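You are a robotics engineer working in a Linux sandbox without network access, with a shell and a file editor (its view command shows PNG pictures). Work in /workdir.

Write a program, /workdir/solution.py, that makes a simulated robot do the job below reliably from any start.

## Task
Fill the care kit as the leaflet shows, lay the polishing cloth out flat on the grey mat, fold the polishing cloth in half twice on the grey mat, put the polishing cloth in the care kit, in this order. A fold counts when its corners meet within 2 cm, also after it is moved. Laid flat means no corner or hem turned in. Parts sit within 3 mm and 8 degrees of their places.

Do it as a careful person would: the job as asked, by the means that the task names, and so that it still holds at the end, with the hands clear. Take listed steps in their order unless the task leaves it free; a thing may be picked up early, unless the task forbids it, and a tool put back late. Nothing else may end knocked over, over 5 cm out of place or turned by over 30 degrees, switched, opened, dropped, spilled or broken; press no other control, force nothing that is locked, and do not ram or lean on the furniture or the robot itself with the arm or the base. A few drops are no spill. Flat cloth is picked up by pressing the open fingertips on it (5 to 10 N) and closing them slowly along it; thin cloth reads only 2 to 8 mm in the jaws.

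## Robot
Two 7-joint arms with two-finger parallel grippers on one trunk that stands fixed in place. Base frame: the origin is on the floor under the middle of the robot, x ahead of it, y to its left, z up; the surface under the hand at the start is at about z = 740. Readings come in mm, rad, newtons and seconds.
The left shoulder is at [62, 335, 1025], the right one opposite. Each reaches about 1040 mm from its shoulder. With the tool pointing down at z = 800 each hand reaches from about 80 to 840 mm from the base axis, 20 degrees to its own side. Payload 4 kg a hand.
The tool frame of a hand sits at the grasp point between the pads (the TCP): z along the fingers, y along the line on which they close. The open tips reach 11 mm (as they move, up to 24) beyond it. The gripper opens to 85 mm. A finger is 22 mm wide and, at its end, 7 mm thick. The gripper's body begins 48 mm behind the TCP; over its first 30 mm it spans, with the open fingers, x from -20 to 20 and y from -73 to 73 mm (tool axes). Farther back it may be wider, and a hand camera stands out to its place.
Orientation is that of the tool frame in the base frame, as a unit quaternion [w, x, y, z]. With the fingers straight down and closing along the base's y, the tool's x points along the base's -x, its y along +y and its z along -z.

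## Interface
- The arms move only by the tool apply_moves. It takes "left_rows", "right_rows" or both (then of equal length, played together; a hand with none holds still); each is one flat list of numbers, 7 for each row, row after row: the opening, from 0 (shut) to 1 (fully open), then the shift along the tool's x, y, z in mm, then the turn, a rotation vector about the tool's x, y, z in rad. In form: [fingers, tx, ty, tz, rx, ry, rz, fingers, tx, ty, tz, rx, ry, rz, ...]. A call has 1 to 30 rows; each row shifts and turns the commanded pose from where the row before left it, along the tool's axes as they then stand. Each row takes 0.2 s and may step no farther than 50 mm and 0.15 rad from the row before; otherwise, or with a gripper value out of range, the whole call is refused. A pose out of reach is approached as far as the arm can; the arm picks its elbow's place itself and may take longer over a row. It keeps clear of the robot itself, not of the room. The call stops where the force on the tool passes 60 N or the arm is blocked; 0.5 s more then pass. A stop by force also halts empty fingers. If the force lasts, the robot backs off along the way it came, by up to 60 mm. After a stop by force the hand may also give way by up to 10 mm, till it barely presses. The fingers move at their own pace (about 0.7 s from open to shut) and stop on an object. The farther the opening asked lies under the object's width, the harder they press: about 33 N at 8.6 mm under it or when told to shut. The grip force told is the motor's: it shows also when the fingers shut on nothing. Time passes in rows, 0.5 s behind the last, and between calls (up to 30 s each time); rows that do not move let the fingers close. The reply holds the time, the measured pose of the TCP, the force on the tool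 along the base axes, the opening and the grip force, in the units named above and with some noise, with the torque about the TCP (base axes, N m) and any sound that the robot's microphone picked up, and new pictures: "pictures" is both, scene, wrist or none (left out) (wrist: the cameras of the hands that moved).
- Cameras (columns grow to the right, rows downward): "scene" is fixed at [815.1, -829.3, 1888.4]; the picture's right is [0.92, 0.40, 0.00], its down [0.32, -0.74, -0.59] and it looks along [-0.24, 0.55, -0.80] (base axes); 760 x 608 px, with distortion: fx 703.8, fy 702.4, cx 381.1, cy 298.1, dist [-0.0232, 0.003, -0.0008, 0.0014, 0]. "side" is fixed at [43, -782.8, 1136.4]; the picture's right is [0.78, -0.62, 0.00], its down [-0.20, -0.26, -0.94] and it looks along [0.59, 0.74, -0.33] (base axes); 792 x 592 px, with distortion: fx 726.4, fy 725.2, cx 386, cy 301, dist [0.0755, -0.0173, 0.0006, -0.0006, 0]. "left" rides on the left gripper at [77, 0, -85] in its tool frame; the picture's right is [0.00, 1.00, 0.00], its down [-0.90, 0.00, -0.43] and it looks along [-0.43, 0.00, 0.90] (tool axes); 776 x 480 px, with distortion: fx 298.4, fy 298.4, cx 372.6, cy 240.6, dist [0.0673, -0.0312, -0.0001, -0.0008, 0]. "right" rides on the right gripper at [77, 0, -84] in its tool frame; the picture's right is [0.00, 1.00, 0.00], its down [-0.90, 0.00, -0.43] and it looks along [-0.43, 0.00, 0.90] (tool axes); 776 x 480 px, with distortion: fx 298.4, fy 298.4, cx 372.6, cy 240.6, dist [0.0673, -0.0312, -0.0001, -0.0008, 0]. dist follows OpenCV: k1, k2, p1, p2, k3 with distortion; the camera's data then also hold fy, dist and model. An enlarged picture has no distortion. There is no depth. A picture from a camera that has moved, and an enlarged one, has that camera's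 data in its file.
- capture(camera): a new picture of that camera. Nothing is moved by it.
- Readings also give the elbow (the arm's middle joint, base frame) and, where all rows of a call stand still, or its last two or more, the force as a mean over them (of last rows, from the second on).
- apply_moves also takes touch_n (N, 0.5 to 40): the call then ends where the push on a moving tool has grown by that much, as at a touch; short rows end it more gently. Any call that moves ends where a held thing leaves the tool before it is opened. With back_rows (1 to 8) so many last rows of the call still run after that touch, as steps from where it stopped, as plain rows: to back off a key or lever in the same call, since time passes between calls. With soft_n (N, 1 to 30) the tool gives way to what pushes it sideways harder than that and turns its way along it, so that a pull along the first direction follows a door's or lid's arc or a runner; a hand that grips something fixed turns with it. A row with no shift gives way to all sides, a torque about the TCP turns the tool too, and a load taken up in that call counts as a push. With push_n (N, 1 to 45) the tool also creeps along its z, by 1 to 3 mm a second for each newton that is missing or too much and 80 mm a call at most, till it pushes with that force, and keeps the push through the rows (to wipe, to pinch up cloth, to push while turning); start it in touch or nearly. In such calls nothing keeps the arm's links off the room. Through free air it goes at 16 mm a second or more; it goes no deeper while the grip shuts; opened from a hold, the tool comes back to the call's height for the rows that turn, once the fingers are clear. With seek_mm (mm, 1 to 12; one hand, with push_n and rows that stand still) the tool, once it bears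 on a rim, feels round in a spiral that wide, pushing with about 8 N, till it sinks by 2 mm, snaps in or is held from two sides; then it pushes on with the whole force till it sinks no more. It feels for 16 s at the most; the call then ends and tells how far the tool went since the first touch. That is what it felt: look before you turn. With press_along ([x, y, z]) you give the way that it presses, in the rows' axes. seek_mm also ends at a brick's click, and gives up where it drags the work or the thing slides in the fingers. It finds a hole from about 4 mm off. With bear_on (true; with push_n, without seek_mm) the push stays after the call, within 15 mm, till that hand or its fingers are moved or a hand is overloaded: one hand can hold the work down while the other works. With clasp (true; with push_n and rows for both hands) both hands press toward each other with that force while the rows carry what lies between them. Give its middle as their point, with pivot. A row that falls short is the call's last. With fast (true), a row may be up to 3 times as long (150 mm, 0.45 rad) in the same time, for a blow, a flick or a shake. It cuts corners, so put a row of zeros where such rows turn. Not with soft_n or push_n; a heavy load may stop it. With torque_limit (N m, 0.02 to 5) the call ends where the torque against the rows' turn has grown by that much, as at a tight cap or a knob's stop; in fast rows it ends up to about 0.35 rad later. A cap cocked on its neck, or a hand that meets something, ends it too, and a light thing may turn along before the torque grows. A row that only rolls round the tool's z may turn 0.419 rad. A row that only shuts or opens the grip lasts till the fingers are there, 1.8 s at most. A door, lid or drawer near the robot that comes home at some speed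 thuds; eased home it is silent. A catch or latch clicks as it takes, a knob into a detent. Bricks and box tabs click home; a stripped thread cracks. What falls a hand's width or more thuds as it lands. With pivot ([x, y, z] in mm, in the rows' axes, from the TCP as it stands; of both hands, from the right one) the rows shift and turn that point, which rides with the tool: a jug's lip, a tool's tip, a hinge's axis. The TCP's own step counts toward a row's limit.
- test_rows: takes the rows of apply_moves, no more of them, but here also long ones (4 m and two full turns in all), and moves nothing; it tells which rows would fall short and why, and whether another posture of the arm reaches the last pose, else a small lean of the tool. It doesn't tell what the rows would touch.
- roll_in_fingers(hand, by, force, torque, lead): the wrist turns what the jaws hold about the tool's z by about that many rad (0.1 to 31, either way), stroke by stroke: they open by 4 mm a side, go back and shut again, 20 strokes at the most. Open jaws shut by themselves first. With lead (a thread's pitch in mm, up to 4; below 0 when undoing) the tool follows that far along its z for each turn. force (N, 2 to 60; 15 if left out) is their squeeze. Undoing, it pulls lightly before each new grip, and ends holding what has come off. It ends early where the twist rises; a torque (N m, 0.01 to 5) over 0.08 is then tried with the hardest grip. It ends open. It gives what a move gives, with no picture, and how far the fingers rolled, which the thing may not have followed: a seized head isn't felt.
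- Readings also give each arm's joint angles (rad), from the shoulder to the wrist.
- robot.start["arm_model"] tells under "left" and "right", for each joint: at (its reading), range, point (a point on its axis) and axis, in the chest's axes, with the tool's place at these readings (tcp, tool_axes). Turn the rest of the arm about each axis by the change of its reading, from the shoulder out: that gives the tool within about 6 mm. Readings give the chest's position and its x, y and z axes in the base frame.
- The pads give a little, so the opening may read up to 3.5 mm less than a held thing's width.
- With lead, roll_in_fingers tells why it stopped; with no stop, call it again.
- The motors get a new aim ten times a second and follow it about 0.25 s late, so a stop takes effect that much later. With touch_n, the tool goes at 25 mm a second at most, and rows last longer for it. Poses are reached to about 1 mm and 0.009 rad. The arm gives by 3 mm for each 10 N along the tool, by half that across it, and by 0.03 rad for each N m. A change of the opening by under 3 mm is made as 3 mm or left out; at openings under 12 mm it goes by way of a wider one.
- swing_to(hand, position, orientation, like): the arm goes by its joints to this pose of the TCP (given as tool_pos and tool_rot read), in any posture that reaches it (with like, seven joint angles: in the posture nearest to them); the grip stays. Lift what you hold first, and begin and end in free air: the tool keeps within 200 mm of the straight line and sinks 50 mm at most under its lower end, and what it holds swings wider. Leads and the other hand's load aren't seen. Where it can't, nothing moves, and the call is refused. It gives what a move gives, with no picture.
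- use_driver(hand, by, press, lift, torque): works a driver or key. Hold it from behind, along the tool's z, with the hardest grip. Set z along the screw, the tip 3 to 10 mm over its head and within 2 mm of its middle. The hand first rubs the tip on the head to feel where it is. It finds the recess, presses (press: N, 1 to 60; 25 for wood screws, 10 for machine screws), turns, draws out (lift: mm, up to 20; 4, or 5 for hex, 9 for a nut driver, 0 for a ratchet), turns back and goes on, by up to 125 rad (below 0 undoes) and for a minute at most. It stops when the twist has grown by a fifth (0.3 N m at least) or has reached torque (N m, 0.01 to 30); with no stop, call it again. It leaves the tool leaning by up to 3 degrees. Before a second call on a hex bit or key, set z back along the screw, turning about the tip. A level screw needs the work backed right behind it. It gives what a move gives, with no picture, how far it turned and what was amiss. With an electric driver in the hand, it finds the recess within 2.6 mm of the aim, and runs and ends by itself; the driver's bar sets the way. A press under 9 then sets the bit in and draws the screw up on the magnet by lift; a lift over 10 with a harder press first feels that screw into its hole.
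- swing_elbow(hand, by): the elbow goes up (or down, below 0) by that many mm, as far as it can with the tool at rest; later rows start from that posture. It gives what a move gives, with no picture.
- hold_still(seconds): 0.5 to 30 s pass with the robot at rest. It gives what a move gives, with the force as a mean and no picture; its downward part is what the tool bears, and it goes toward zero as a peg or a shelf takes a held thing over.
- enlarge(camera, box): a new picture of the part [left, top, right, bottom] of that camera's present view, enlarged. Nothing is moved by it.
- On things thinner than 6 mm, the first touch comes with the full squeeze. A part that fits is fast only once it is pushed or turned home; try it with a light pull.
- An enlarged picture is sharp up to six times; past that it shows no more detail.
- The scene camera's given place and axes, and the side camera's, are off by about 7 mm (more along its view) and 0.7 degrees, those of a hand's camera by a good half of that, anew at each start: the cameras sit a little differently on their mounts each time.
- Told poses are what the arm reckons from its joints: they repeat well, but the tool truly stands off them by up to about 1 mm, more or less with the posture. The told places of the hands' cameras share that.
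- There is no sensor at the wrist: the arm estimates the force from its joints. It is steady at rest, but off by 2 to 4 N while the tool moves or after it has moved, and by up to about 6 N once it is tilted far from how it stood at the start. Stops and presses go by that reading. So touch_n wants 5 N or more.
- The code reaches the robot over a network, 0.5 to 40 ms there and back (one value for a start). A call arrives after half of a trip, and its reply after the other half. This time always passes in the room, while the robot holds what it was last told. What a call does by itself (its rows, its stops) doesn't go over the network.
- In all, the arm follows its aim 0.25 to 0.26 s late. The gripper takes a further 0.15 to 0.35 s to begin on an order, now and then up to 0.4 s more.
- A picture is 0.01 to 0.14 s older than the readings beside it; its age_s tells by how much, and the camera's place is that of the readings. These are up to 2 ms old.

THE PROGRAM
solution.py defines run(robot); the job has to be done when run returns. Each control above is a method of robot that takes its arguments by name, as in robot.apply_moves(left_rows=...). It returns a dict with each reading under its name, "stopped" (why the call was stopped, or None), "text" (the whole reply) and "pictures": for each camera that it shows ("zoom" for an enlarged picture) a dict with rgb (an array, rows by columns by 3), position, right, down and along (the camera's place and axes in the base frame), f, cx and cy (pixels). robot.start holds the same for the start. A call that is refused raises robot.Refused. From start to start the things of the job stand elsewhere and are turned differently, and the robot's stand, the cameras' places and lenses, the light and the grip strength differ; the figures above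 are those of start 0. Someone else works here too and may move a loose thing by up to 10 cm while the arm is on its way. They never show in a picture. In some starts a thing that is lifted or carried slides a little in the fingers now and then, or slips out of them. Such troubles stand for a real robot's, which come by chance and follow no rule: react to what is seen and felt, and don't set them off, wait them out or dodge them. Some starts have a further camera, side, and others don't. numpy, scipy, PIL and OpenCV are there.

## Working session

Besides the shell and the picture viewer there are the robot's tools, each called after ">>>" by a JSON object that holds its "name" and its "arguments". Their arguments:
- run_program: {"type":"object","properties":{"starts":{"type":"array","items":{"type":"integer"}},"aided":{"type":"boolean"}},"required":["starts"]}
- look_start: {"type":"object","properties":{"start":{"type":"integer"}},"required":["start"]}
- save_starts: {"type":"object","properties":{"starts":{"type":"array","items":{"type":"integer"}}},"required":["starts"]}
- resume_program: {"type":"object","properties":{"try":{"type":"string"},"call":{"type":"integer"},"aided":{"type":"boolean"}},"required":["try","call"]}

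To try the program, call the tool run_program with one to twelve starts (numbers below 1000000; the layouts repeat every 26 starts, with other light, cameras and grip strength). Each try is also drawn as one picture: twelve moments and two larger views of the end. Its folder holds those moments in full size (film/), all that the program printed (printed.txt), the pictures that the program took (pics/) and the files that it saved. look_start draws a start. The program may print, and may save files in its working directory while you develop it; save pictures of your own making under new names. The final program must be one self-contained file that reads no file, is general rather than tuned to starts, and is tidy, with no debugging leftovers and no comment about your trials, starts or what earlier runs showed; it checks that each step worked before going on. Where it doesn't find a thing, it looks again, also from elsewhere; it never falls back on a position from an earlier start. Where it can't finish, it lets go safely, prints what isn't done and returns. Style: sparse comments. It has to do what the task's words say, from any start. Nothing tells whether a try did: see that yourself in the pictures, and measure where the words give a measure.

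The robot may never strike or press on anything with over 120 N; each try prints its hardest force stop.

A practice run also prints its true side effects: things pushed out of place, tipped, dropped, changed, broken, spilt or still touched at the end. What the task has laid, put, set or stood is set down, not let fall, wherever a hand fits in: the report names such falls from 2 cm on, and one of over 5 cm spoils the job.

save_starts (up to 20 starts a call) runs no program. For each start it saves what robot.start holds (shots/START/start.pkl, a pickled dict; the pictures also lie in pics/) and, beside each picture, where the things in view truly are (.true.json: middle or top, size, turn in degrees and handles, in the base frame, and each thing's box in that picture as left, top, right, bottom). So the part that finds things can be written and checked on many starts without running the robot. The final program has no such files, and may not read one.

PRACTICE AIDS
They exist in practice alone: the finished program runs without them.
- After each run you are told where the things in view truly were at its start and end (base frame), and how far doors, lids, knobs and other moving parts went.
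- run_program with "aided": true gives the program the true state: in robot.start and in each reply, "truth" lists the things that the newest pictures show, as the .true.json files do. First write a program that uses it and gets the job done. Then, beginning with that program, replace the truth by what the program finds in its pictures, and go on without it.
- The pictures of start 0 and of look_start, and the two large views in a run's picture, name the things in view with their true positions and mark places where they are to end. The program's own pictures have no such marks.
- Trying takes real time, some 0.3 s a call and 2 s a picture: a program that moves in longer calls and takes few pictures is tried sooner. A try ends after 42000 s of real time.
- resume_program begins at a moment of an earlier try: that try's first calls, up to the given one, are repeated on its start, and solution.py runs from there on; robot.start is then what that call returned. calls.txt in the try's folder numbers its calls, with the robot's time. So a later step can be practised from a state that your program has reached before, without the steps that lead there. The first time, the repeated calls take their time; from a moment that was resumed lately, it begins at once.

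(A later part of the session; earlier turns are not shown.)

```bash
cd /workdir; cat src/g_parts.py
```

```text
# ---------------------------------------------------------------- filling the kit

Grip = namedtuple("Grip", "hand azimuth lean room useful")

INSERTING = 50, 25              # azimuth and lean of the right hand at the sockets
RIGHTING_LEAN = 55              # a toppled part is taken at this lean and turned by a right angle


def upright(seen):
    return seen.axis[2] > 0.7


def grasp(part, seen, axes):
    """The open hand round the part."""
    width = 2 * part.radius
    if abs(seen.axis[2]) > 0.7:
        base = seen.foot if upright(seen) else seen.foot + seen.axis * part.height
        return Pose(base + UP * part.grip - axes[:, 2] * (tip_length(width) - 1), axes, width + 16)
    point = seen.foot + seen.axis * min(part.grip, part.height / 2 + 2) - UP * min(part.radius - 2.5, 10)
    return touching(point, axes, width)._replace(width=width + 16)


def workable(hand, pose):
    return in_reach(hand, pose) and in_reach(hand, pose._replace(place=level(pose.place, TABLE + 125)))


def room(pose, obstacles):
    """The hand's least level distance from upright cylinders (x, y, top, radius) that reach up to it."""
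    tip, half = tip_length(pose.width), pose.width / 2
    points = [(x, s * (half + y), tip - z) for x in (-12, 12) for s in (1, -1) for y, z in ((0, 0), (9, 0), (10, 20), (18, 40), (28, 62))]
    points += [(x, y, z) for x, z, wide in ((-22, -48, 45), (22, -48, 45), (60, -75, 25), (102, -80, 25), (-45, -80, 35), (-75, -110, 30))
               for y in (-wide, 0, wide)]
    points = pose.place + np.array(points) @ pose.axes.T
    gaps = np.linalg.norm(points[:, None, :2] - obstacles[:, :2], axis=2) - obstacles[:, 3]
    return float(np.min(gaps, where=points[:, 2:] < obstacles[:, 2] + 6, initial=99))


class Packer:
    """Only the right hand reaches the sockets; what is too far for it, the left hand brings nearer."""

    def __init__(self, arms, mat, kit, views):
        self.arms, self.mat, self.kit = arms, mat, kit
        self.seated = []
        self.seen = {part: locate(part, views, mat.at(50, 370), (290, 220)) for part in PARTS}
        self.note_cloth(views)

    def note_cloth(self, views):
        chart = Chart(self.mat.at(z=CLOTH + 6), (260, 360), 2.0)
        self.cloth = chart.points[::4, ::4][cloth_mask(views, chart)[::4, ::4] > 0]

    def socket(self, part, z=KIT_FLOOR):
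        return self.kit.at(*SOCKETS[PARTS.index(part), :2], z)

    def empty(self):
        return [i for i, part in enumerate(PARTS) if part not in self.seated]

    def obstacles(self, but):
        rim = [(x, y) for x in (-262, 40) for y in range(-105, 106, 15)] + [(x, y) for y in (-112, 112) for x in range(-260, 41, 15)]
        rows = [[*self.kit.at(x, y, KIT_RIM), 2] for x, y in rim]
        for part, seen in self.seen.items():
            if seen and part is not but:
                for share in (0.25, 0.75):
                    middle = seen.foot + seen.axis * part.height * share
                    rows.append([*middle[:2], seen.foot[2] + sink(part, -seen.axis), part.radius])
        return np.array(rows)

    def rest(self, hand):
        place = self.mat.at(-150, 0) if hand == "right" else self.mat.at(-170, 0)
        return {hand: Pose(vec(max(place[0], 450), 570 if hand == "left" else -290, TABLE + 250), aim(0, 22), 85)}

    def risen(self, *hands, height=125):
        """The leg, if one is needed, that lifts the hands clear of the parts."""
        places = {hand: self.arms.goal[hand].place for hand in hands}
        leg = {hand: Pose(level(place, TABLE + height)) for hand, place in places.items() if place[2] < TABLE + height - 5}
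        return [{**leg, "step": 25}] if leg else []

    def call(self, hand):
        """Clears the table's middle for one hand."""
        other = HANDS[hand == "left"]
        if norm(self.arms.goal[other].place - self.rest(other)[other].place) > 10:
            self.arms.go(*self.risen(other), self.rest(other))
        self.arms.ease()

    # Looking

    def search(self, part):
        """Looks over the whole table, from other places each time."""
        arms, mat = self.arms, self.mat
        for back, height in ((-130, 300), (-40, 330), (-170, 230)):
            views = []
            for y, azimuth in ((0, 0), (130, 15), (-110, -15)):
                views += arms.look(*self.risen(*HANDS, height=170), {
                    hand: Pose(level(vec(max(470, mat.x + back), np.clip(mat.y, -40, 30) + SIDE[hand] * 210 + 30 + y), TABLE + height), aim(azimuth, 25), 85)
                    for hand in HANDS}).values()
            self.note_cloth(views)
            found = [locate(part, views, mat.at(x, y), half) for x, y, half in ((50, 380, (290, 210)), (-30, 0, (210, 200)), (-20, -330, (220, 160)))]
            self.seen[part] = max(filter(None, found), key=lambda seen: seen.score, default=None)
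            if self.seen[part]:
                return
        raise Trouble(f"the {part.name} is not to be seen")

    def viewpoints(self, hand, point):
        """Two poses in reach from which the point is seen near and aslant."""
        for offset in (0, -40, 40, -80, 80, -110):
            for lean in (25, 44):
                azimuth = bearing(point - SHOULDER[hand]) + offset
                ahead, aside = heading(azimuth), heading(azimuth + 90)
                shifts = -ahead * 160, aside * np.sign(aside @ vec(-1, 0.5, 0)) * 70 - ahead * 85
                poses = [Pose(level(point, TABLE + 125) + shift, aim(azimuth, lean), 85) for shift in shifts]
                if all(in_reach(hand, pose) for pose in poses):
                    return poses
        raise Blocked("a part cannot be looked at")

    def inspect(self, part, hand):
        """Finds the part and its neighbours anew from close by."""
        point = self.seen[part].foot
        self.call(hand)
        views = [self.arms.look(*self.risen(hand), {hand: pose})[hand] for pose in self.viewpoints(hand, point)]
        self.seen[part] = locate(part, views, point, (130, 130))
        for other, seen in self.seen.items():
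            if other is not part and other not in self.seated:
                found = locate(other, views, point, (130, 130))
                self.seen[other] = found if found and found.score > 0.6 else seen

    def check_sockets(self, parts):
        arms, kit = self.arms, self.kit
        self.call("right")
        views = [arms.look(*self.risen("right"), {"right": Pose(kit.at(-125, y, TABLE + 150), aim(kit.yaw + 20, 25), 85)})["right"] for y in (-70, 20)]
        self.kit = track_kit(views, kit, [i for i, part in enumerate(PARTS) if part not in parts]) or kit
        self.seated = [part for part in parts if is_seated(part, views, self.socket(part))]
        self.seen.update({part: Sighting(self.socket(part), UP, 1.0) for part in parts})

    # Planning

    def choose_grip(self, part, seen):
        """The hand and attitude that leave room round the part; a useful grip can insert it or, if toppled, right it."""
        obstacles, options = self.obstacles(part), []
        for hand in HANDS:
            radial = bearing(seen.foot - SHOULDER[hand])
            around = radial + np.arange(-100, 101, 10)
            if upright(seen):
                attitudes = [(azimuth, lean) for lean in {"left": (20, 32, 44), "right": INSERTING[1:]}[hand] for azimuth in around]
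            elif seen.axis[2] < -0.7:
                attitudes = [(azimuth, RIGHTING_LEAN) for azimuth in around]
            else:
                footward = bearing(-seen.axis)
                attitudes = [(footward, RIGHTING_LEAN)] + [(footward + flip, lean) for flip in (0, 180) for lean in (25, 10, -10)]
            for azimuth, lean in attitudes:
                pose, askew = grasp(part, seen, aim(azimuth, lean)), abs(wrap(azimuth - radial))
                if askew < 105 and workable(hand, pose):
                    gap = room(pose, obstacles)
                    useful = hand == "right" if upright(seen) else lean == RIGHTING_LEAN
                    merit = min(gap, 22) + 4 * min(gap - 6, 0) + 16 * useful - 0.05 * askew - 0.15 * abs(lean - 25) * upright(seen)
                    options.append((merit, Grip(hand, wrap(azimuth), lean, gap, useful)))
        return max(options, default=(0, None))[1]

    def free_spot(self, part, grip):
        """A bare place from which the part can be taken usefully; gives the part's pose there, the hand's and its azimuth."""
        hand, seen, others = grip.hand, self.seen[part], self.obstacles(part)
        held, righting = grasp(part, seen, aim(grip.azimuth, grip.lean)), grip.lean == RIGHTING_LEAN

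        def merit(spot):
            bare = min(np.linalg.norm(self.cloth[:, :2] - spot[:2], axis=1).min(initial=200),
                       (np.linalg.norm(others[:, :2] - spot[:2], axis=1) - others[:, 3]).min() - 25) - part.radius
            y = self.mat.local(spot)[1] - MAT_HALF
            return min(bare, 45) + 3 * min(bare - 15, 0) + 8 * (y > 0) - 15 * (abs(y) < part.radius + 4) - 0.05 * abs(spot[0] - 530)

        best = -np.inf, None
        for spot in sorted((self.mat.at(x, y) for x in range(-175, -20, 25) for y in range(80, 340, 25)), key=merit, reverse=True):
            for offset in (-90, 90, -75, 75) if righting else (0, -30, 30, -60, 60, -85, 85, -100, 100):
                azimuth = bearing(spot - SHOULDER[hand]) + SIDE[hand] * offset
                axes = aim(azimuth, grip.lean - 90 * righting)
                spin = axes @ held.axes.T
                axis = spin @ seen.axis
                goal = Sighting(spot + UP * sink(part, axis) - level(axis) * part.height / 2, axis, 1.0)
                pose = Pose(goal.foot + spin @ (held.place - seen.foot), axes, held.width)
                onward = all(workable(hand, pose._replace(axes=aim(azimuth, lean))) for lean in (grip.lean, grip.lean - 45 * righting)) \
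                    and workable(hand, pose) and self.choose_grip(part, goal)
                gap = min(room(pose, others), onward.room, 20) - 25 * (not onward.useful) if onward else -np.inf
                if gap > 12:
                    return goal, pose, azimuth
                best = max(best, (gap, (goal, pose, azimuth)), key=lambda option: option[0])
        if best[1] is None:
            raise Trouble(f"there is no free place for the {part.name}")
        return best[1]

    # Handling

    def take(self, part, grip):
        arms, hand, width = self.arms, grip.hand, 2 * part.radius
        pose = grasp(part, self.seen[part], aim(grip.azimuth, grip.lean))
        arms.go({hand: pose._replace(place=level(pose.place, TABLE + 125))}, {hand: pose._replace(place=pose.place + UP * 45), "step": 25},
                {hand: pose, "step": 14}, {hand: Pose()}, {hand: Pose(width=width + 3)}, {hand: Pose(width=width - 7 - 3 * (part.colour == "black")), "rows": 2},
                {hand: Pose(), "rows": 2})
        if not arms.holds(hand) or arms.pose(hand).width > width + 4:
            raise Slipped(f"the {part.name} was missed")

    def carry(self, part, hand, *poses, clear=0.0):
        """Legs that lift the part just over all that is in the way and take it to above the poses."""
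        now, base = self.arms.goal[hand], self.seen[part].foot[2] - sink(part, self.seen[part].axis)
        track = np.linspace(now.place[:2], poses[-1].place[:2], 40)
        things = np.vstack([self.obstacles(part), np.c_[self.cloth[:, :2], np.tile((TABLE + 32, 0), (len(self.cloth), 1))]])
        gaps = np.linalg.norm(things[:, None, :2] - track, axis=2).min(1) - things[:, 3]
        top = things[gaps < part.radius + 40, 2].max(initial=max(base, TABLE + clear)) + 10
        z = now.place[2] - base + max(top, base + 10, TABLE + clear)
        return [{hand: Pose(level(now.place, z)), "step": 18}] + [{hand: Pose(level(pose.place, z), pose.axes)} for pose in poses]

    def move(self, hand, *legs, **options):
        return self.arms.go(*legs, step=30, holding=[hand], **options)

    def let_go(self, part, hand):
        arms = self.arms
        arms.go({hand: Pose(width=2 * part.radius + 9), "rows": 2}, {hand: Pose(), "rows": 2}, {hand: arms.moved(hand, UP * 36), "step": 14},
                *self.risen(hand))

    def set_down(self, part, hand, place):
        self.move(hand, {hand: Pose(place + UP * 14), "step": 20})
        self.move(hand, {hand: Pose(place - UP * 4), "step": 6}, touch_n=6)
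        self.let_go(part, hand)

    def shift(self, part, grip):
        """Brings the part to a free place, and rights it on the way if the grip allows."""
        hand = grip.hand
        goal, pose, azimuth = self.free_spot(part, grip)
        self.take(part, grip)
        turning = [Pose(pose.place, aim(azimuth, grip.lean))] * (grip.lean == RIGHTING_LEAN)
        self.move(hand, *self.carry(part, hand, *turning, pose, clear=50 * len(turning)))
        self.set_down(part, hand, pose.place)
        self.seen[part] = goal

    def insert(self, part, grip):
        arms, hand, seen = self.arms, "right", self.seen[part]
        standing = Sighting(np.zeros(3), UP, 1.0)
        self.take(part, grip)
        for attempt in range(3):
            kit, axes = self.kit, aim(self.kit.yaw + INSERTING[0], INSERTING[1])
            reach = grasp(part, standing, axes).place
            before = self.socket(part, INSERT_TOP + 22) - heading(kit.yaw) * 70
            legs = self.carry(part, hand, Pose(before + reach, axes)) if attempt == 0 else []
            self.move(hand, *legs, {hand: Pose(before + reach, axes), "step": 20})
            view = arms.look({hand: Pose()}, holding=[hand])[hand]
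            self.kit = track_kit([view], kit, self.empty()) or kit
            if norm(self.kit.at() - kit.at()) < 15:
                break
        due = arms.pose(hand).place - reach
        reach = reach + due - foot_in_hand(part, view, due, unit(level(axes[:, 0])))
        self.move(hand, {hand: Pose(self.socket(part, INSERT_TOP + 22) + reach), "step": 24}, {hand: Pose(self.socket(part, INSERT_TOP + 12) + reach)})
        self.move(hand, {hand: Pose(self.socket(part, KIT_FLOOR - 3) + reach), "step": 5}, touch_n=8)

        def depth():
            return INSERT_TOP + reach[2] - arms.pose(hand).place[2]

        self.note(f"inhand {reach - grasp(part, standing, axes).place} depth {depth():.1f}")
        press = {"push_n": 10, "press_along": (axes.T @ -UP).tolist()}
        if depth() < 4:
            self.move(hand, {hand: Pose(), "rows": 8}, seek_mm=5, **press)
        elif depth() < 13:
            self.move(hand, {hand: Pose(), "rows": 5}, **press)
        if depth() < 4:
            floor = self.kit.at(-120, 0, KIT_FLOOR)
            self.move(hand, {hand: arms.moved(hand, UP * 25), "step": 12}, {hand: Pose(level(floor, INSERT_TOP + 22) + reach)})
            self.set_down(part, hand, floor + reach)
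            self.seen[part] = seen._replace(foot=floor)
        else:
            self.let_go(part, hand)
            self.check_sockets(self.seated + [part])

    def advance(self, part):
        if self.seen[part] is None or not self.choose_grip(part, self.seen[part]):
            self.search(part)
        before = self.seen[part]
        grip = self.choose_grip(part, before)
        if grip is None:
            raise Trouble(f"the {part.name} is out of reach")
        self.inspect(part, grip.hand)
        seen = self.seen[part]
        again = seen and self.choose_grip(part, seen)
        if again and again.hand == grip.hand and norm(seen.foot - before.foot) < 30:
            (self.insert if upright(seen) and again.useful else self.shift)(part, again)

    def release(self):
        """After a mishap: lowers what is still held until it bears on something, and opens the hands."""
        arms = self.arms
        for hand in HANDS:
            if arms.holds(hand):
                arms.go({hand: Pose(level(arms.goal[hand].place, TABLE + 25)), "step": 6}, touch_n=6)
            if arms.goal[hand].width < 85:
                arms.go({hand: Pose(width=min(85, arms.pose(hand).width + 14)), "rows": 4}, *self.risen(hand))

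    def fill(self):
        for _ in range(40):
            part = next((part for part in PARTS if part not in self.seated), None)
            if part is None:
                return
            try:
                self.advance(part)
            except (Slipped, Blocked):
                self.release()
                self.seen[part] = None
        raise Trouble(f"the {part.name} would not go into its socket")

    def note(self, tag):
        pass
```

```bash
cd /workdir; cat src/e_cloth_sight.py src/h_cloth.py
```

```text
# ---------------------------------------------------------------- seeing the cloth

CLOTH, CLOTH_SIZE = TABLE + 1, 300.0

Tip = namedtuple("Tip", "place index angle inward")


def yellowness(rgb):
    return (rgb[..., :2].min(2) - rgb[..., 2]) / (rgb.max(2) + 10)


def cloth_mask(views, chart):
    """Where every view that has a clear look shows yellow."""
    least = np.full(chart.points.shape[:2], np.inf)
    for view in views:
        tone = view.sample(yellowness(cv2.GaussianBlur(view.rgb, (0, 0), 0.7)), chart.points)
        least = np.minimum(least, np.where(view.sample(view.clear, chart.points) > 0.99, tone, np.inf))
    least[np.isinf(least)] = 0
    disc = cv2.getStructuringElement(cv2.MORPH_ELLIPSE, (11, 11))
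    core = cv2.dilate(cv2.erode(np.uint8(least > 0.36), np.ones((3, 3))), disc, iterations=2)
    return cv2.morphologyEx(core & (least > 0.2), cv2.MORPH_CLOSE, disc)


class Outline:
    """The cloth's rim as seen from above: a point every millimetre, counter-clockwise."""

    def __init__(self, views, centre, azimuth=0.0):
        chart = Chart(centre, (340, 460), 1.0)
        rims = cv2.findContours(cloth_mask(views, chart), cv2.RETR_EXTERNAL, cv2.CHAIN_APPROX_NONE)[0]
        rim = max(rims, key=cv2.contourArea, default=None)
        self.area = 0.0 if rim is None else cv2.contourArea(rim) / CLOTH_SIZE ** 2
        if self.area < 0.04:
            raise Trouble("the cloth is not to be seen")
        rim = ndimage.gaussian_filter1d(rim[:, 0].astype(float), 1.2, axis=0, mode="wrap")
        points = chart.place(rim[:, 1], rim[:, 0]) - UP
        if np.cross(points, np.roll(points, -1, 0))[:, 2].sum() < 0:
            points = points[::-1]
        run = np.cumsum(np.linalg.norm(points - np.roll(points, 1, 0), axis=1))
        self.points = np.stack([np.interp(np.arange(int(run[-1])), run, p, period=run[-1]) for p in points.T], 1)
        self.centre = self.points.mean(0)

        # Sides and corners of the box-like shape, from the far left corner round by the left side.
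        self.azimuth = azimuth + wrap(cv2.minAreaRect(self.points[:, :2].astype(np.float32))[2] - azimuth, 90)
        ends = [int(np.argmax(self.points @ heading(self.azimuth + 45 + 90 * k))) for k in range(4)]
        self.corners = self.points[ends]
        self.sides = [self.between(a, b) for a, b in zip(ends, np.roll(ends, -1))]
        self.lengths = np.linalg.norm(self.corners - np.roll(self.corners, -1, 0), axis=1)

    def between(self, first, last):
        return np.roll(self.points, -first, 0)[:(last - first) % len(self.points) + 1]

    def middle(self, side):
        points = self.sides[side]
        return points[len(points) // 2]

    def tips(self, scale=18):
        ahead, behind = (np.roll(self.points, s, 0) - self.points for s in (-scale, scale))
        angle = np.degrees(np.arctan2(np.cross(ahead, behind)[:, 2], (ahead * behind).sum(1))) % 360
        sharpest = ndimage.minimum_filter1d(angle, 2 * scale, mode="wrap")
        return [Tip(self.points[i], i, angle[i], unit(unit(ahead[i]) + unit(behind[i])))
                for i in np.flatnonzero((angle == sharpest) & (angle < 128))]

    def ends(self, ahead):
        """Left and right end of the far (1) or near (-1) edge; a ripple's tip stands out ahead, not aside."""
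        return [self.points[np.argmax(self.points @ heading(self.azimuth + SIDE[hand] * (90 - 28 * ahead)))] for hand in HANDS]

    def line(self, side):
        """A point on the side's middle part and the unit vector along it."""
        points = self.sides[side]
        points = points[len(points) // 5:len(points) - len(points) // 5]
        return points.mean(0), unit(np.arange(len(points)) @ (points - points.mean(0)))

    def missing(self, corner):
        """From where the corner should be to the nearest point of the rim."""
        (a, u), (b, v) = self.line(corner - 1), self.line(corner)
        due = a + u * np.cross(b - a, v)[2] / np.cross(u, v)[2]
        return due, min(self.points - due, key=norm)

    def is_open(self):
        """All four corners are out; ripples may remain."""
        return self.area > 0.83 and self.lengths.min() > 225

    def is_sharp(self, corner):
        return any(tip.angle < 112 and norm(tip.place - self.corners[corner]) < 5 for tip in self.tips())

    def is_flat(self):
        return self.area > 0.92 and self.lengths.min() > 277 and all(map(self.is_sharp, range(4)))


# ---------------------------------------------------------------- handling the cloth

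LEANING, UPRIGHT = {"left": 26, "right": 22}, {"left": 44, "right": 2}


def abreast(points, azimuth, tilt=0.0, width=0.0, leans=LEANING):
    """Both hands leaning toward each other, closing along the azimuth, tilted that way too."""
    return {hand: touching(point, turn(heading(azimuth - 90), tilt) @ aim(azimuth - 90 * SIDE[hand], leans[hand]), width)
            for hand, point in points.items()}


def either_side(centre, azimuth, half):
    return {hand: centre + heading(azimuth + 90) * SIDE[hand] * half for hand in HANDS}


class Folder:
    """A fold is made by pinching both ends of its line, lifting, and drawing the hanging halves down flat."""

    CORNER_PINCH = 38

    def __init__(self, arms, mat, kit):
        self.arms, self.mat, self.kit = arms, mat, kit
        self.chance = np.random.default_rng(0)

    def look(self, *legs, azimuth=0.0):
        back = max(-120, 510 - self.mat.x)
        above = {hand: Pose(self.mat.at(back, SIDE[hand] * 115, TABLE + 260), aim(0, 22), 85) for hand in HANDS}
        views = self.arms.look(*legs, above)
        self.arms.ease()
        return Outline(views.values(), self.mat.at(z=CLOTH + 1), azimuth)

    def aside(self, hand):
        return {hand: Pose(self.mat.at(-110, SIDE[hand] * 430, TABLE + 260), aim(0, 20), 85)}

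    def lifted(self, height, hands=HANDS):
        return {hand: self.arms.moved(hand, UP * height) for hand in hands}

    def pinch(self, grip, width, *approach, press=3.2, pace=6):
        """Presses the open tips on the cloth and shuts them slowly; grip(height, opening) gives the poses."""
        arms, hands = self.arms, list(grip(0, 0))
        closing = np.linspace(width, 13, int((width - 13) / pace) + 1)[1:]
        arms.go(*approach, grip(14, width))
        arms.go(*(grip(z, width) for z in (5, 0, -press, -press)), *(grip(-press, w) for w in closing), grip(-2, 0), grip(-2, 0))
        return all(arms.holds(hand) for hand in hands)

    def plough(self, pins, azimuths, widths, thickness, leans):
        """Each hand's far finger pins the cloth while its near one slides along the mat and pushes the edge up against it."""
        most = max(widths.values())

        def grip(z, w):
            poses = {}
            for hand, pin in pins.items():
                own = min(w, widths[hand])
                tilt = math.degrees(math.asin(thickness / (max(own, 14) + 6)))
                poses.update(abreast({hand: pin - heading(azimuths[hand]) * own / 2 + UP * z}, azimuths[hand], tilt, own, leans))
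            return poses

        beside = {hand: pose._replace(place=pose.place + heading(azimuths["left"] + 90) * SIDE[hand] * 30) for hand, pose in grip(110, most).items()}
        if not self.pinch(grip, most, beside, grip(45, most), press=3, pace=4):
            raise Slipped("an edge was missed")

    def unpinch(self, grip, width):
        """Opens the tips on the cloth, which smooths the pleat out again."""
        openings = [0, 0, *np.linspace(0, width, int(width / 10) + 1)[1:], width, width]
        self.arms.go(*(grip(-1.4, w) for w in openings), *(grip(z, width) for z in (4, 13, 31)))

    # Laying flat

    def corner_grip(self, hand, tip, sense):
        """Pinch point, closing direction and tool axes at a tip, or None where the hand can't work."""
        edge = bearing(tip.inward) + 25 * sense
        point = tip.place + heading(edge) * 31.5 + heading(edge - 90 * sense) * 12
        x, y = self.mat.local(point)
        azimuth = wrap(edge + 90 * SIDE[hand])
        lean = least_lean(hand, point + UP * 40, azimuth, 20 if x > 110 else 10)
        axes = aim(azimuth, lean)
        if abs(azimuth) > 80 or lean > 50 or not (-215 < x < 175 and -175 < y < 330 and in_reach(hand, touching(point, axes))):
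            return None
        return point, heading(edge), axes

    def best_edge(self, cloth):
        """The two tips most likely to be neighbouring corners that the hands can take side by side."""
        best, tips = (4.0, None), cloth.tips()
        for first in tips:
            for last in tips:
                rim = len(cloth.between(first.index, last.index))
                way = last.place - first.place
                if not (rim < 345 and norm(way) > 190 and abs(way[1]) > 0.55 * norm(way)):
                    continue
                sense = int(np.sign(way[1]))
                ends = dict(zip(HANDS, (last, first)[::sense]))
                grips = {hand: self.corner_grip(hand, ends[hand], sense * SIDE[hand]) for hand in HANDS}
                passed = sum(tip.angle < 110 for tip in tips if 0 < (tip.index - first.index) % len(cloth.points) < rim - 1)
                doubt = (abs(rim - 290) / 25 + max(0, rim - norm(way) - 45) / 15 + abs(way[0]) / 150 + passed
                         + sum(max(0, abs(tip.angle - 90) - 8) for tip in ends.values()) / 20)
                if all(grips.values()) and doubt < best[0]:
                    best = doubt, grips
        return best[1]

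    def spread(self, grips):
        """Lifts the cloth by one edge, pulls that taut and draws the cloth down over the mat."""
        arms, mat, width = self.arms, self.mat, self.CORNER_PINCH
        span = norm(grips["left"][0] - grips["right"][0])
        drift = np.clip((span - 232) / 2 / width, 0, 0.5)

        def grip(z, w):
            return {hand: touching(point + edge * drift * (width - w) + UP * z, axes, w) for hand, (point, edge, axes) in grips.items()}

        def apart(x, z, half, lean=20, w=0):
            return {hand: touching(mat.at(x, SIDE[hand] * half, TABLE + z), aim(mat.yaw, lean), w) for hand in HANDS}

        if not self.pinch(grip, width, grip(100, width)):
            raise Slipped("a corner was missed")
        half = min(span / 2, 94)
        arms.go(self.lifted(40), apart(-70, 220, half - 4), apart(-170, 305, half), {**apart(-170, 305, half), "rows": 3}, holding=HANDS)
        slack = arms.tension()
        while half < 118 and arms.tension() - slack < 3:
            half += 3
            arms.go(apart(-170, 305, half), {**apart(-170, 305, half), "rows": 2}, holding=HANDS)
        lean = max(least_lean(hand, mat.at(120, SIDE[hand] * (half + 25), TABLE + 30), mat.yaw, 20) for hand in HANDS)
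        arms.go(apart(-165, 275, half), apart(-60, 170, half), apart(40, 70, half), apart(95, 16, half, lean),
                {**apart(120, 6, half, lean), "step": 10}, step=35, holding=HANDS)
        self.unpinch(lambda z, w: apart(120, z, half + w / 2, lean, w), width + 12)

    def stroke(self, strokes, depth=1.8):
        """Draws the shut fingertips over the cloth; strokes: hand -> (start, shift)."""
        axes = {hand: aim(0, max(least_lean(hand, point + UP * 30, 0, 12) for point in (start, start + shift)))
                for hand, (start, shift) in strokes.items()}
        rows = 3 + int(max(norm(shift) for _, shift in strokes.values()) / 10)

        def at(share, z):
            return {hand: touching(start + shift * share + UP * z, axes[hand], 0) for hand, (start, shift) in strokes.items()}

        self.arms.go(at(0, 25), {**at(0, -depth), "step": 9}, at(0, -depth), {**at(1, -depth), "rows": rows}, at(1, -depth),
                     {**at(1, 25), "step": 10})

    def tug(self, cloth, ahead):
        """Pulls the far (1) or near (-1) corners outward, each by what its two sides lack."""
        left, right = cloth.ends(ahead)
        across, lack = unit(left - right), max(0, CLOTH_SIZE + 1 - norm(left - right))
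        out = np.cross(across, UP) * ahead
        self.stroke({hand: (corner - out * 9 - across * SIDE[hand] * 11,
                            across * SIDE[hand] * lack / 2 + out * np.clip(CLOTH_SIZE - 2 - length, 2, 24))
                     for hand, corner, length in zip(HANDS, (left, right), cloth.lengths[[0, 2]])})

    def untuck(self, cloth, corner, on_top):
        """A corner turned under rolls out when the cloth over it is drawn inward; one turned over is drawn outward."""
        due, gap = cloth.missing(corner)
        hand = HANDS[corner > 1]
        self.stroke({hand: (due + gap * 1.7, -gap * 1.7) if on_top else (due + gap * 2 + unit(gap) * 20, gap * 2 + unit(gap) * 12)})

    def trail(self, hand):
        """Lets the cloth hang from one hand and draws it down along the mat's diagonal."""
        arms, other = self.arms, HANDS[hand == "left"]
        end, way = self.mat.at(105, SIDE[hand] * 115, CLOTH), heading(SIDE[hand] * 45)
        azimuth = -SIDE[hand] * 30

        def at(back, z, w=0):
            point = end - way * (back - w / 2) + UP * z
            return {hand: touching(point, aim(azimuth, least_lean(hand, level(point, CLOTH + max(z, 40)), azimuth, 15 + int(z / 16))), w)}

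        high = max(arms.goal[hand].place[2], TABLE + 200)
        arms.go({other: Pose(level(arms.goal[other].place, high))}, self.aside(other))
        arms.go({hand: Pose(level(arms.goal[hand].place, high))}, at(340, 330), at(380, 410), {**at(380, 410), "rows": 3},
                at(250, 270), at(60, 65), at(20, 16), {**at(0, 5), "step": 10}, step=35, holding=[hand])
        self.unpinch(lambda z, w: at(0, z, w), self.CORNER_PINCH + 8)

    def shake_out(self, cloth):
        """Hangs the cloth from one tip, which undoes its folds."""
        options = [(hand, grip) for tip in cloth.tips() for hand in HANDS for sense in (1, -1)
                   for grip in [self.corner_grip(hand, tip, sense)] if grip]
        x, y = self.kit.local(cloth.centre)
        if y < 115:
            hand, point = "right", self.kit.at(np.clip(x, -220, -85), np.clip(y, -55, 55), KIT_FLOOR + 2)
            axes = aim(self.kit.yaw, 10)
        elif options:
            hand, (point, _, axes) = options[self.chance.integers(len(options))]
        else:
            hand, point = "left", cloth.centre
            axes = aim(0, least_lean(hand, point + UP * 40, 0, 20))

        def grip(z, w):
            return {hand: touching(point + UP * z, axes, w)}

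        width = self.CORNER_PINCH - self.chance.integers(12)
        self.arms.go(self.aside(HANDS[hand == "left"]))
        if not self.pinch(grip, width, grip(120, width)):
            raise Slipped("the cloth was missed")
        self.trail(hand)

    def put_down(self):
        """After a mishap: lays down whatever still hangs in a hand."""
        arms = self.arms
        held = [hand for hand in HANDS if arms.goal[hand].width < 1 and arms.holds(hand)]
        arms.go({hand: Pose(width=20) for hand in HANDS if hand not in held[:1]}, {hand: Pose() for hand in HANDS})
        if held:
            self.trail(held[0])
        arms.go(self.lifted(60))

    def smooth(self, cloth):
        """Works the ripples and turned corners out of a cloth that lies open."""
        untucked = 0
        for _ in range(7):
            if not cloth.is_open() or abs(self.mat.local(cloth.corners)).max() > MAT_HALF + 10:
                break
            gaps = [norm(cloth.missing(corner)[1]) for corner in range(4)]
            blunt = [corner for corner in range(4) if gaps[corner] > 12 and not cloth.is_sharp(corner)]
            if blunt and cloth.area > 0.9 and cloth.lengths.min() > 255 and untucked < 3:
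                self.untuck(cloth, blunt[0], untucked == 1)
                untucked += 1
            elif cloth.lengths[3] < 290:
                self.tug(cloth, 1)
            elif cloth.lengths[1] < 292:
                self.tug(cloth, -1)
            elif cloth.lengths.min() < 287:
                self.tug(cloth, 1 if self.mat.local(cloth.corners)[:, 0].min() < -172 else -1)
            else:
                break
            cloth = self.look()
        return cloth

    def flatten(self, rounds=14):
        """Gives the outline of the cloth once it lies flat on the mat."""
        cloth, before = self.look(), 0.0
        for _ in range(rounds):
            try:
                grips = self.best_edge(cloth)
                if grips and (cloth.area > before + 0.04 or cloth.is_open()):
                    before = cloth.area
                    self.spread(grips)
                else:
                    before = 0.0
                    self.shake_out(cloth)
            except Slipped:
                before = 0.0
                self.put_down()
            cloth = self.smooth(self.look())
            if cloth.is_flat():
                return cloth
        raise Trouble("the cloth would not lie flat")

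    # Folding

    def lay(self, grip, length, lead):
        """Draws the hanging fold down; grip(distance from the end, height, share of the way) gives the poses."""
        self.arms.go(grip(length + lead, length + 6, 0), grip(length + lead * 0.55, length - 16, 0.1), grip(length - 4, length - 26, 0.2),
                     grip(length / 2 + 2, 0.43 * length, 0.55), grip(15, 10, 1), {**grip(0, 4, 1), "step": 10}, step=20, holding=HANDS)

        def opened(back, z):
            return {hand: pose._replace(width=14) for hand, pose in grip(back, z, 1).items()}

        self.arms.go({**opened(0, 8), "rows": 3}, {**opened(-34, 24), "step": 12}, opened(-20, 120))

    def lay_square(self, end, azimuth, half, length, lead, most_tilt, clearance):
        way = heading(azimuth)

        def tilts(centre):
            return [tilt for tilt in range(0, 56, 2) if all(
                in_reach(*item) for item in abreast(either_side(centre, azimuth, half), azimuth, tilt).items())] or [30]

        first = min(tilts(end + way * (length + lead) + UP * (length + clearance)))
        last = min(most_tilt, max(tilts(end - way * 34 + UP * 20)))

        def grip(back, z, share):
            return abreast(either_side(end + way * back + UP * z, azimuth, half), azimuth, first + (last - first) * share)

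        self.arms.go(grip(length + lead, length + clearance, 0), step=30, holding=HANDS)
        self.lay(grip, length, lead)

    def fold_once(self, cloth, width=42, shift=0.0, taut=137.5):
        """Gives the outline of the strip."""
        arms, mat = self.arms, self.mat
        near, far = cloth.middle(1), cloth.middle(3)
        way = unit(far - near)
        points = {hand: point + np.cross(way, UP) * shift for hand, point in zip(HANDS, (far - way * 13, near + way * 13))}
        lean = least_lean("left", points["left"] + UP * 100, bearing(way), 10)
        leans = {"left": lean, "right": max(5, lean - 22)}

        def grip(z, w):
            return {hand: touching(points[hand] + UP * z, aim(bearing(way), leans[hand]), w) for hand in HANDS}

        beside = {hand: pose._replace(place=pose.place + vec(0, SIDE[hand] * 100, 0)) for hand, pose in grip(140, width).items()}
        if not self.pinch(grip, width, beside, grip(60, width)):
            raise Slipped("an edge was missed")
        half, drag = min(taut, norm(points["left"] - points["right"]) / 2 + 3), -70
        end = vec(mat.x - 50, np.clip(70, mat.y - 5, mat.y + 120), CLOTH)
        tilts = {"left": (25, 42), "right": (0, 32)}

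        def hang(back, z, share):
            return {hand: touching(point, turn(heading(drag - 90), np.interp(share, (0, 1), tilts[hand])) @ aim(drag + 90, leans[hand]))
                    for hand, point in either_side(end + heading(drag) * back + UP * z, drag, half).items()}

        arms.go(self.lifted(110), hang(182, 150, 0), step=35, holding=HANDS)
        self.lay(hang, 132, 50)
        return self.look({hand: arms.moved(hand, vec(0, SIDE[hand] * 80, 40)) for hand in HANDS}, azimuth=drag + 90)

    def overhang(self, views, point, azimuth):
        """How far the strip reaches ahead of and behind a point on its open side."""
        chart = Chart(point + heading(azimuth + 90) * 8, (190, 26), 1.0, azimuth)
        rows = np.flatnonzero(cloth_mask(views, chart).sum(1) > 3)
        return (rows[-1] - 190, 190 - rows[0]) if len(rows) else (0, 0)

    def fold_twice(self, strip, deep=(34, 46), lane=14, skew=0, iron=0.5, stop=3, sweep=88):
        """Draws the strip within reach and lays its near end on the far one; gives the outline of the square."""
        arms, mat = self.arms, self.mat
        point, along = strip.line(2)
        frame = Frame(*point[:2], bearing(along))
        x, y = frame.local(strip.points).T
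        close = y[x < x.min() + 40]
        deep = dict(zip(HANDS, deep))
        lanes = {"left": close.max() - 17, "right": close.min() + lane}
        pins = {hand: frame.at(x[abs(y - lanes[hand]) < 8].min() + deep[hand], lanes[hand]) for hand in HANDS}
        widths = {"left": deep["left"] + 12, "right": deep["right"] / heading(skew)[0] + 12}
        self.plough(pins, {"left": frame.yaw, "right": frame.yaw + skew}, widths, 2.0, UPRIGHT)
        views = arms.look({hand: arms.moved(hand, UP * 50 + along * 15) for hand in HANDS}, step=15, holding=HANDS, free=False)
        beneath = Chart(frame.at(x[y < close.min() + 60].min() + 26, close.min() + 45), (10, 35), 1.0, frame.yaw)
        self.note(f"beneath {cloth_mask(views.values(), beneath).mean():.2f}")

        end = Frame(min(680, mat.x + 60), np.clip(20, mat.y - 60, mat.y + 60) - 75, 0)
        lanes = {hand: lanes[hand] - close.min() for hand in HANDS}

        def at(x, z, share, width=0, ahead=0):
            """Both hands with the end's right corner due at x."""
            poses = {}
            for hand in HANDS:
                azimuth = end.yaw - skew * share * (hand == "right")
                point = end.at(x - deep[hand] * share, lanes[hand], CLOTH + z) + heading(azimuth) * ahead
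                poses.update(abreast({hand: point}, azimuth, 0, width, UPRIGHT))
            return poses

        views = arms.look(at(-255, 75, -0.4), at(-205, 100, -0.2), at(-150, 112, 0), step=20, holding=HANDS, free=False)
        chart = Chart(end.at(0, 75, CLOTH + 1), (110, 150), 1.0)
        points = chart.points[cloth_mask(views.values(), chart) > 0]
        tips = [points[np.argmax(points @ heading(SIDE[hand] * 45))] for hand in HANDS]
        end = Frame(*tips[1][:2], bearing(tips[0] - tips[1]) - 90)
        x, y = end.local(points).T
        end = Frame(*end.at(x[y < 30].max(), y[x > -30].min())[:2], end.yaw)
        self.note(f"tail {np.round(end)}")
        arms.go(at(stop - 68, 60, 0.6), at(stop - 15, 20, 1), {**at(stop, 7, 1), "step": 8}, step=20, holding=HANDS)
        arms.go(*(at(stop, 7, 1, w, w / 4) for w in (14, 28, 42, 56, 56, 56)))
        self.note("open")
        arms.go(at(stop, 4 - iron, 1, 56, 14), {**at(stop, 4 - iron, 1, 56, sweep), "step": 10}, at(stop, 12, 1, 56, sweep))
        return self.look({hand: arms.moved(hand, UP * 30) for hand in HANDS}, {hand: arms.moved(hand, vec(0, SIDE[hand] * 40, 90)) for hand in HANDS}, azimuth=end.yaw)

    def note(self, tag):
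        pass

    def stow(self, square, pin=46, half=58):
        """Hangs the square from its folded edge, which holds all layers, and draws it down into the kit."""
        arms, kit = self.arms, self.kit
        point, across = square.line(1)
        frame = Frame(*point[:2], bearing(across) + 90)
        x, y = frame.local(square.points).T
        centre = (y[x < pin].min() + y[x < pin].max()) / 2
        self.plough(either_side(frame.at(pin, centre), frame.yaw, half), dict.fromkeys(HANDS, frame.yaw), dict.fromkeys(HANDS, pin + 14), 4.2, LEANING)
        self.note("plough")
        length = CLOTH_SIZE / 2 - pin
        arms.go({hand: arms.moved(hand, heading(frame.yaw) * 40 + UP * (length + 42)) for hand in HANDS}, step=30, holding=HANDS)
        self.note("hang")
        self.lay_square(kit.at(-192, 0, KIT_FLOOR + 1), kit.yaw, half, length, 30, 28, 45)
        arms.go(self.lifted(60), {**self.aside("left"), "right": Pose(kit.at(-215, 0, TABLE + 200), aim(kit.yaw, 25), 85)})
        return Outline([arms.look({"right": Pose()})["right"]], kit.at(-150, 0, KIT_FLOOR + 4), kit.yaw)
```

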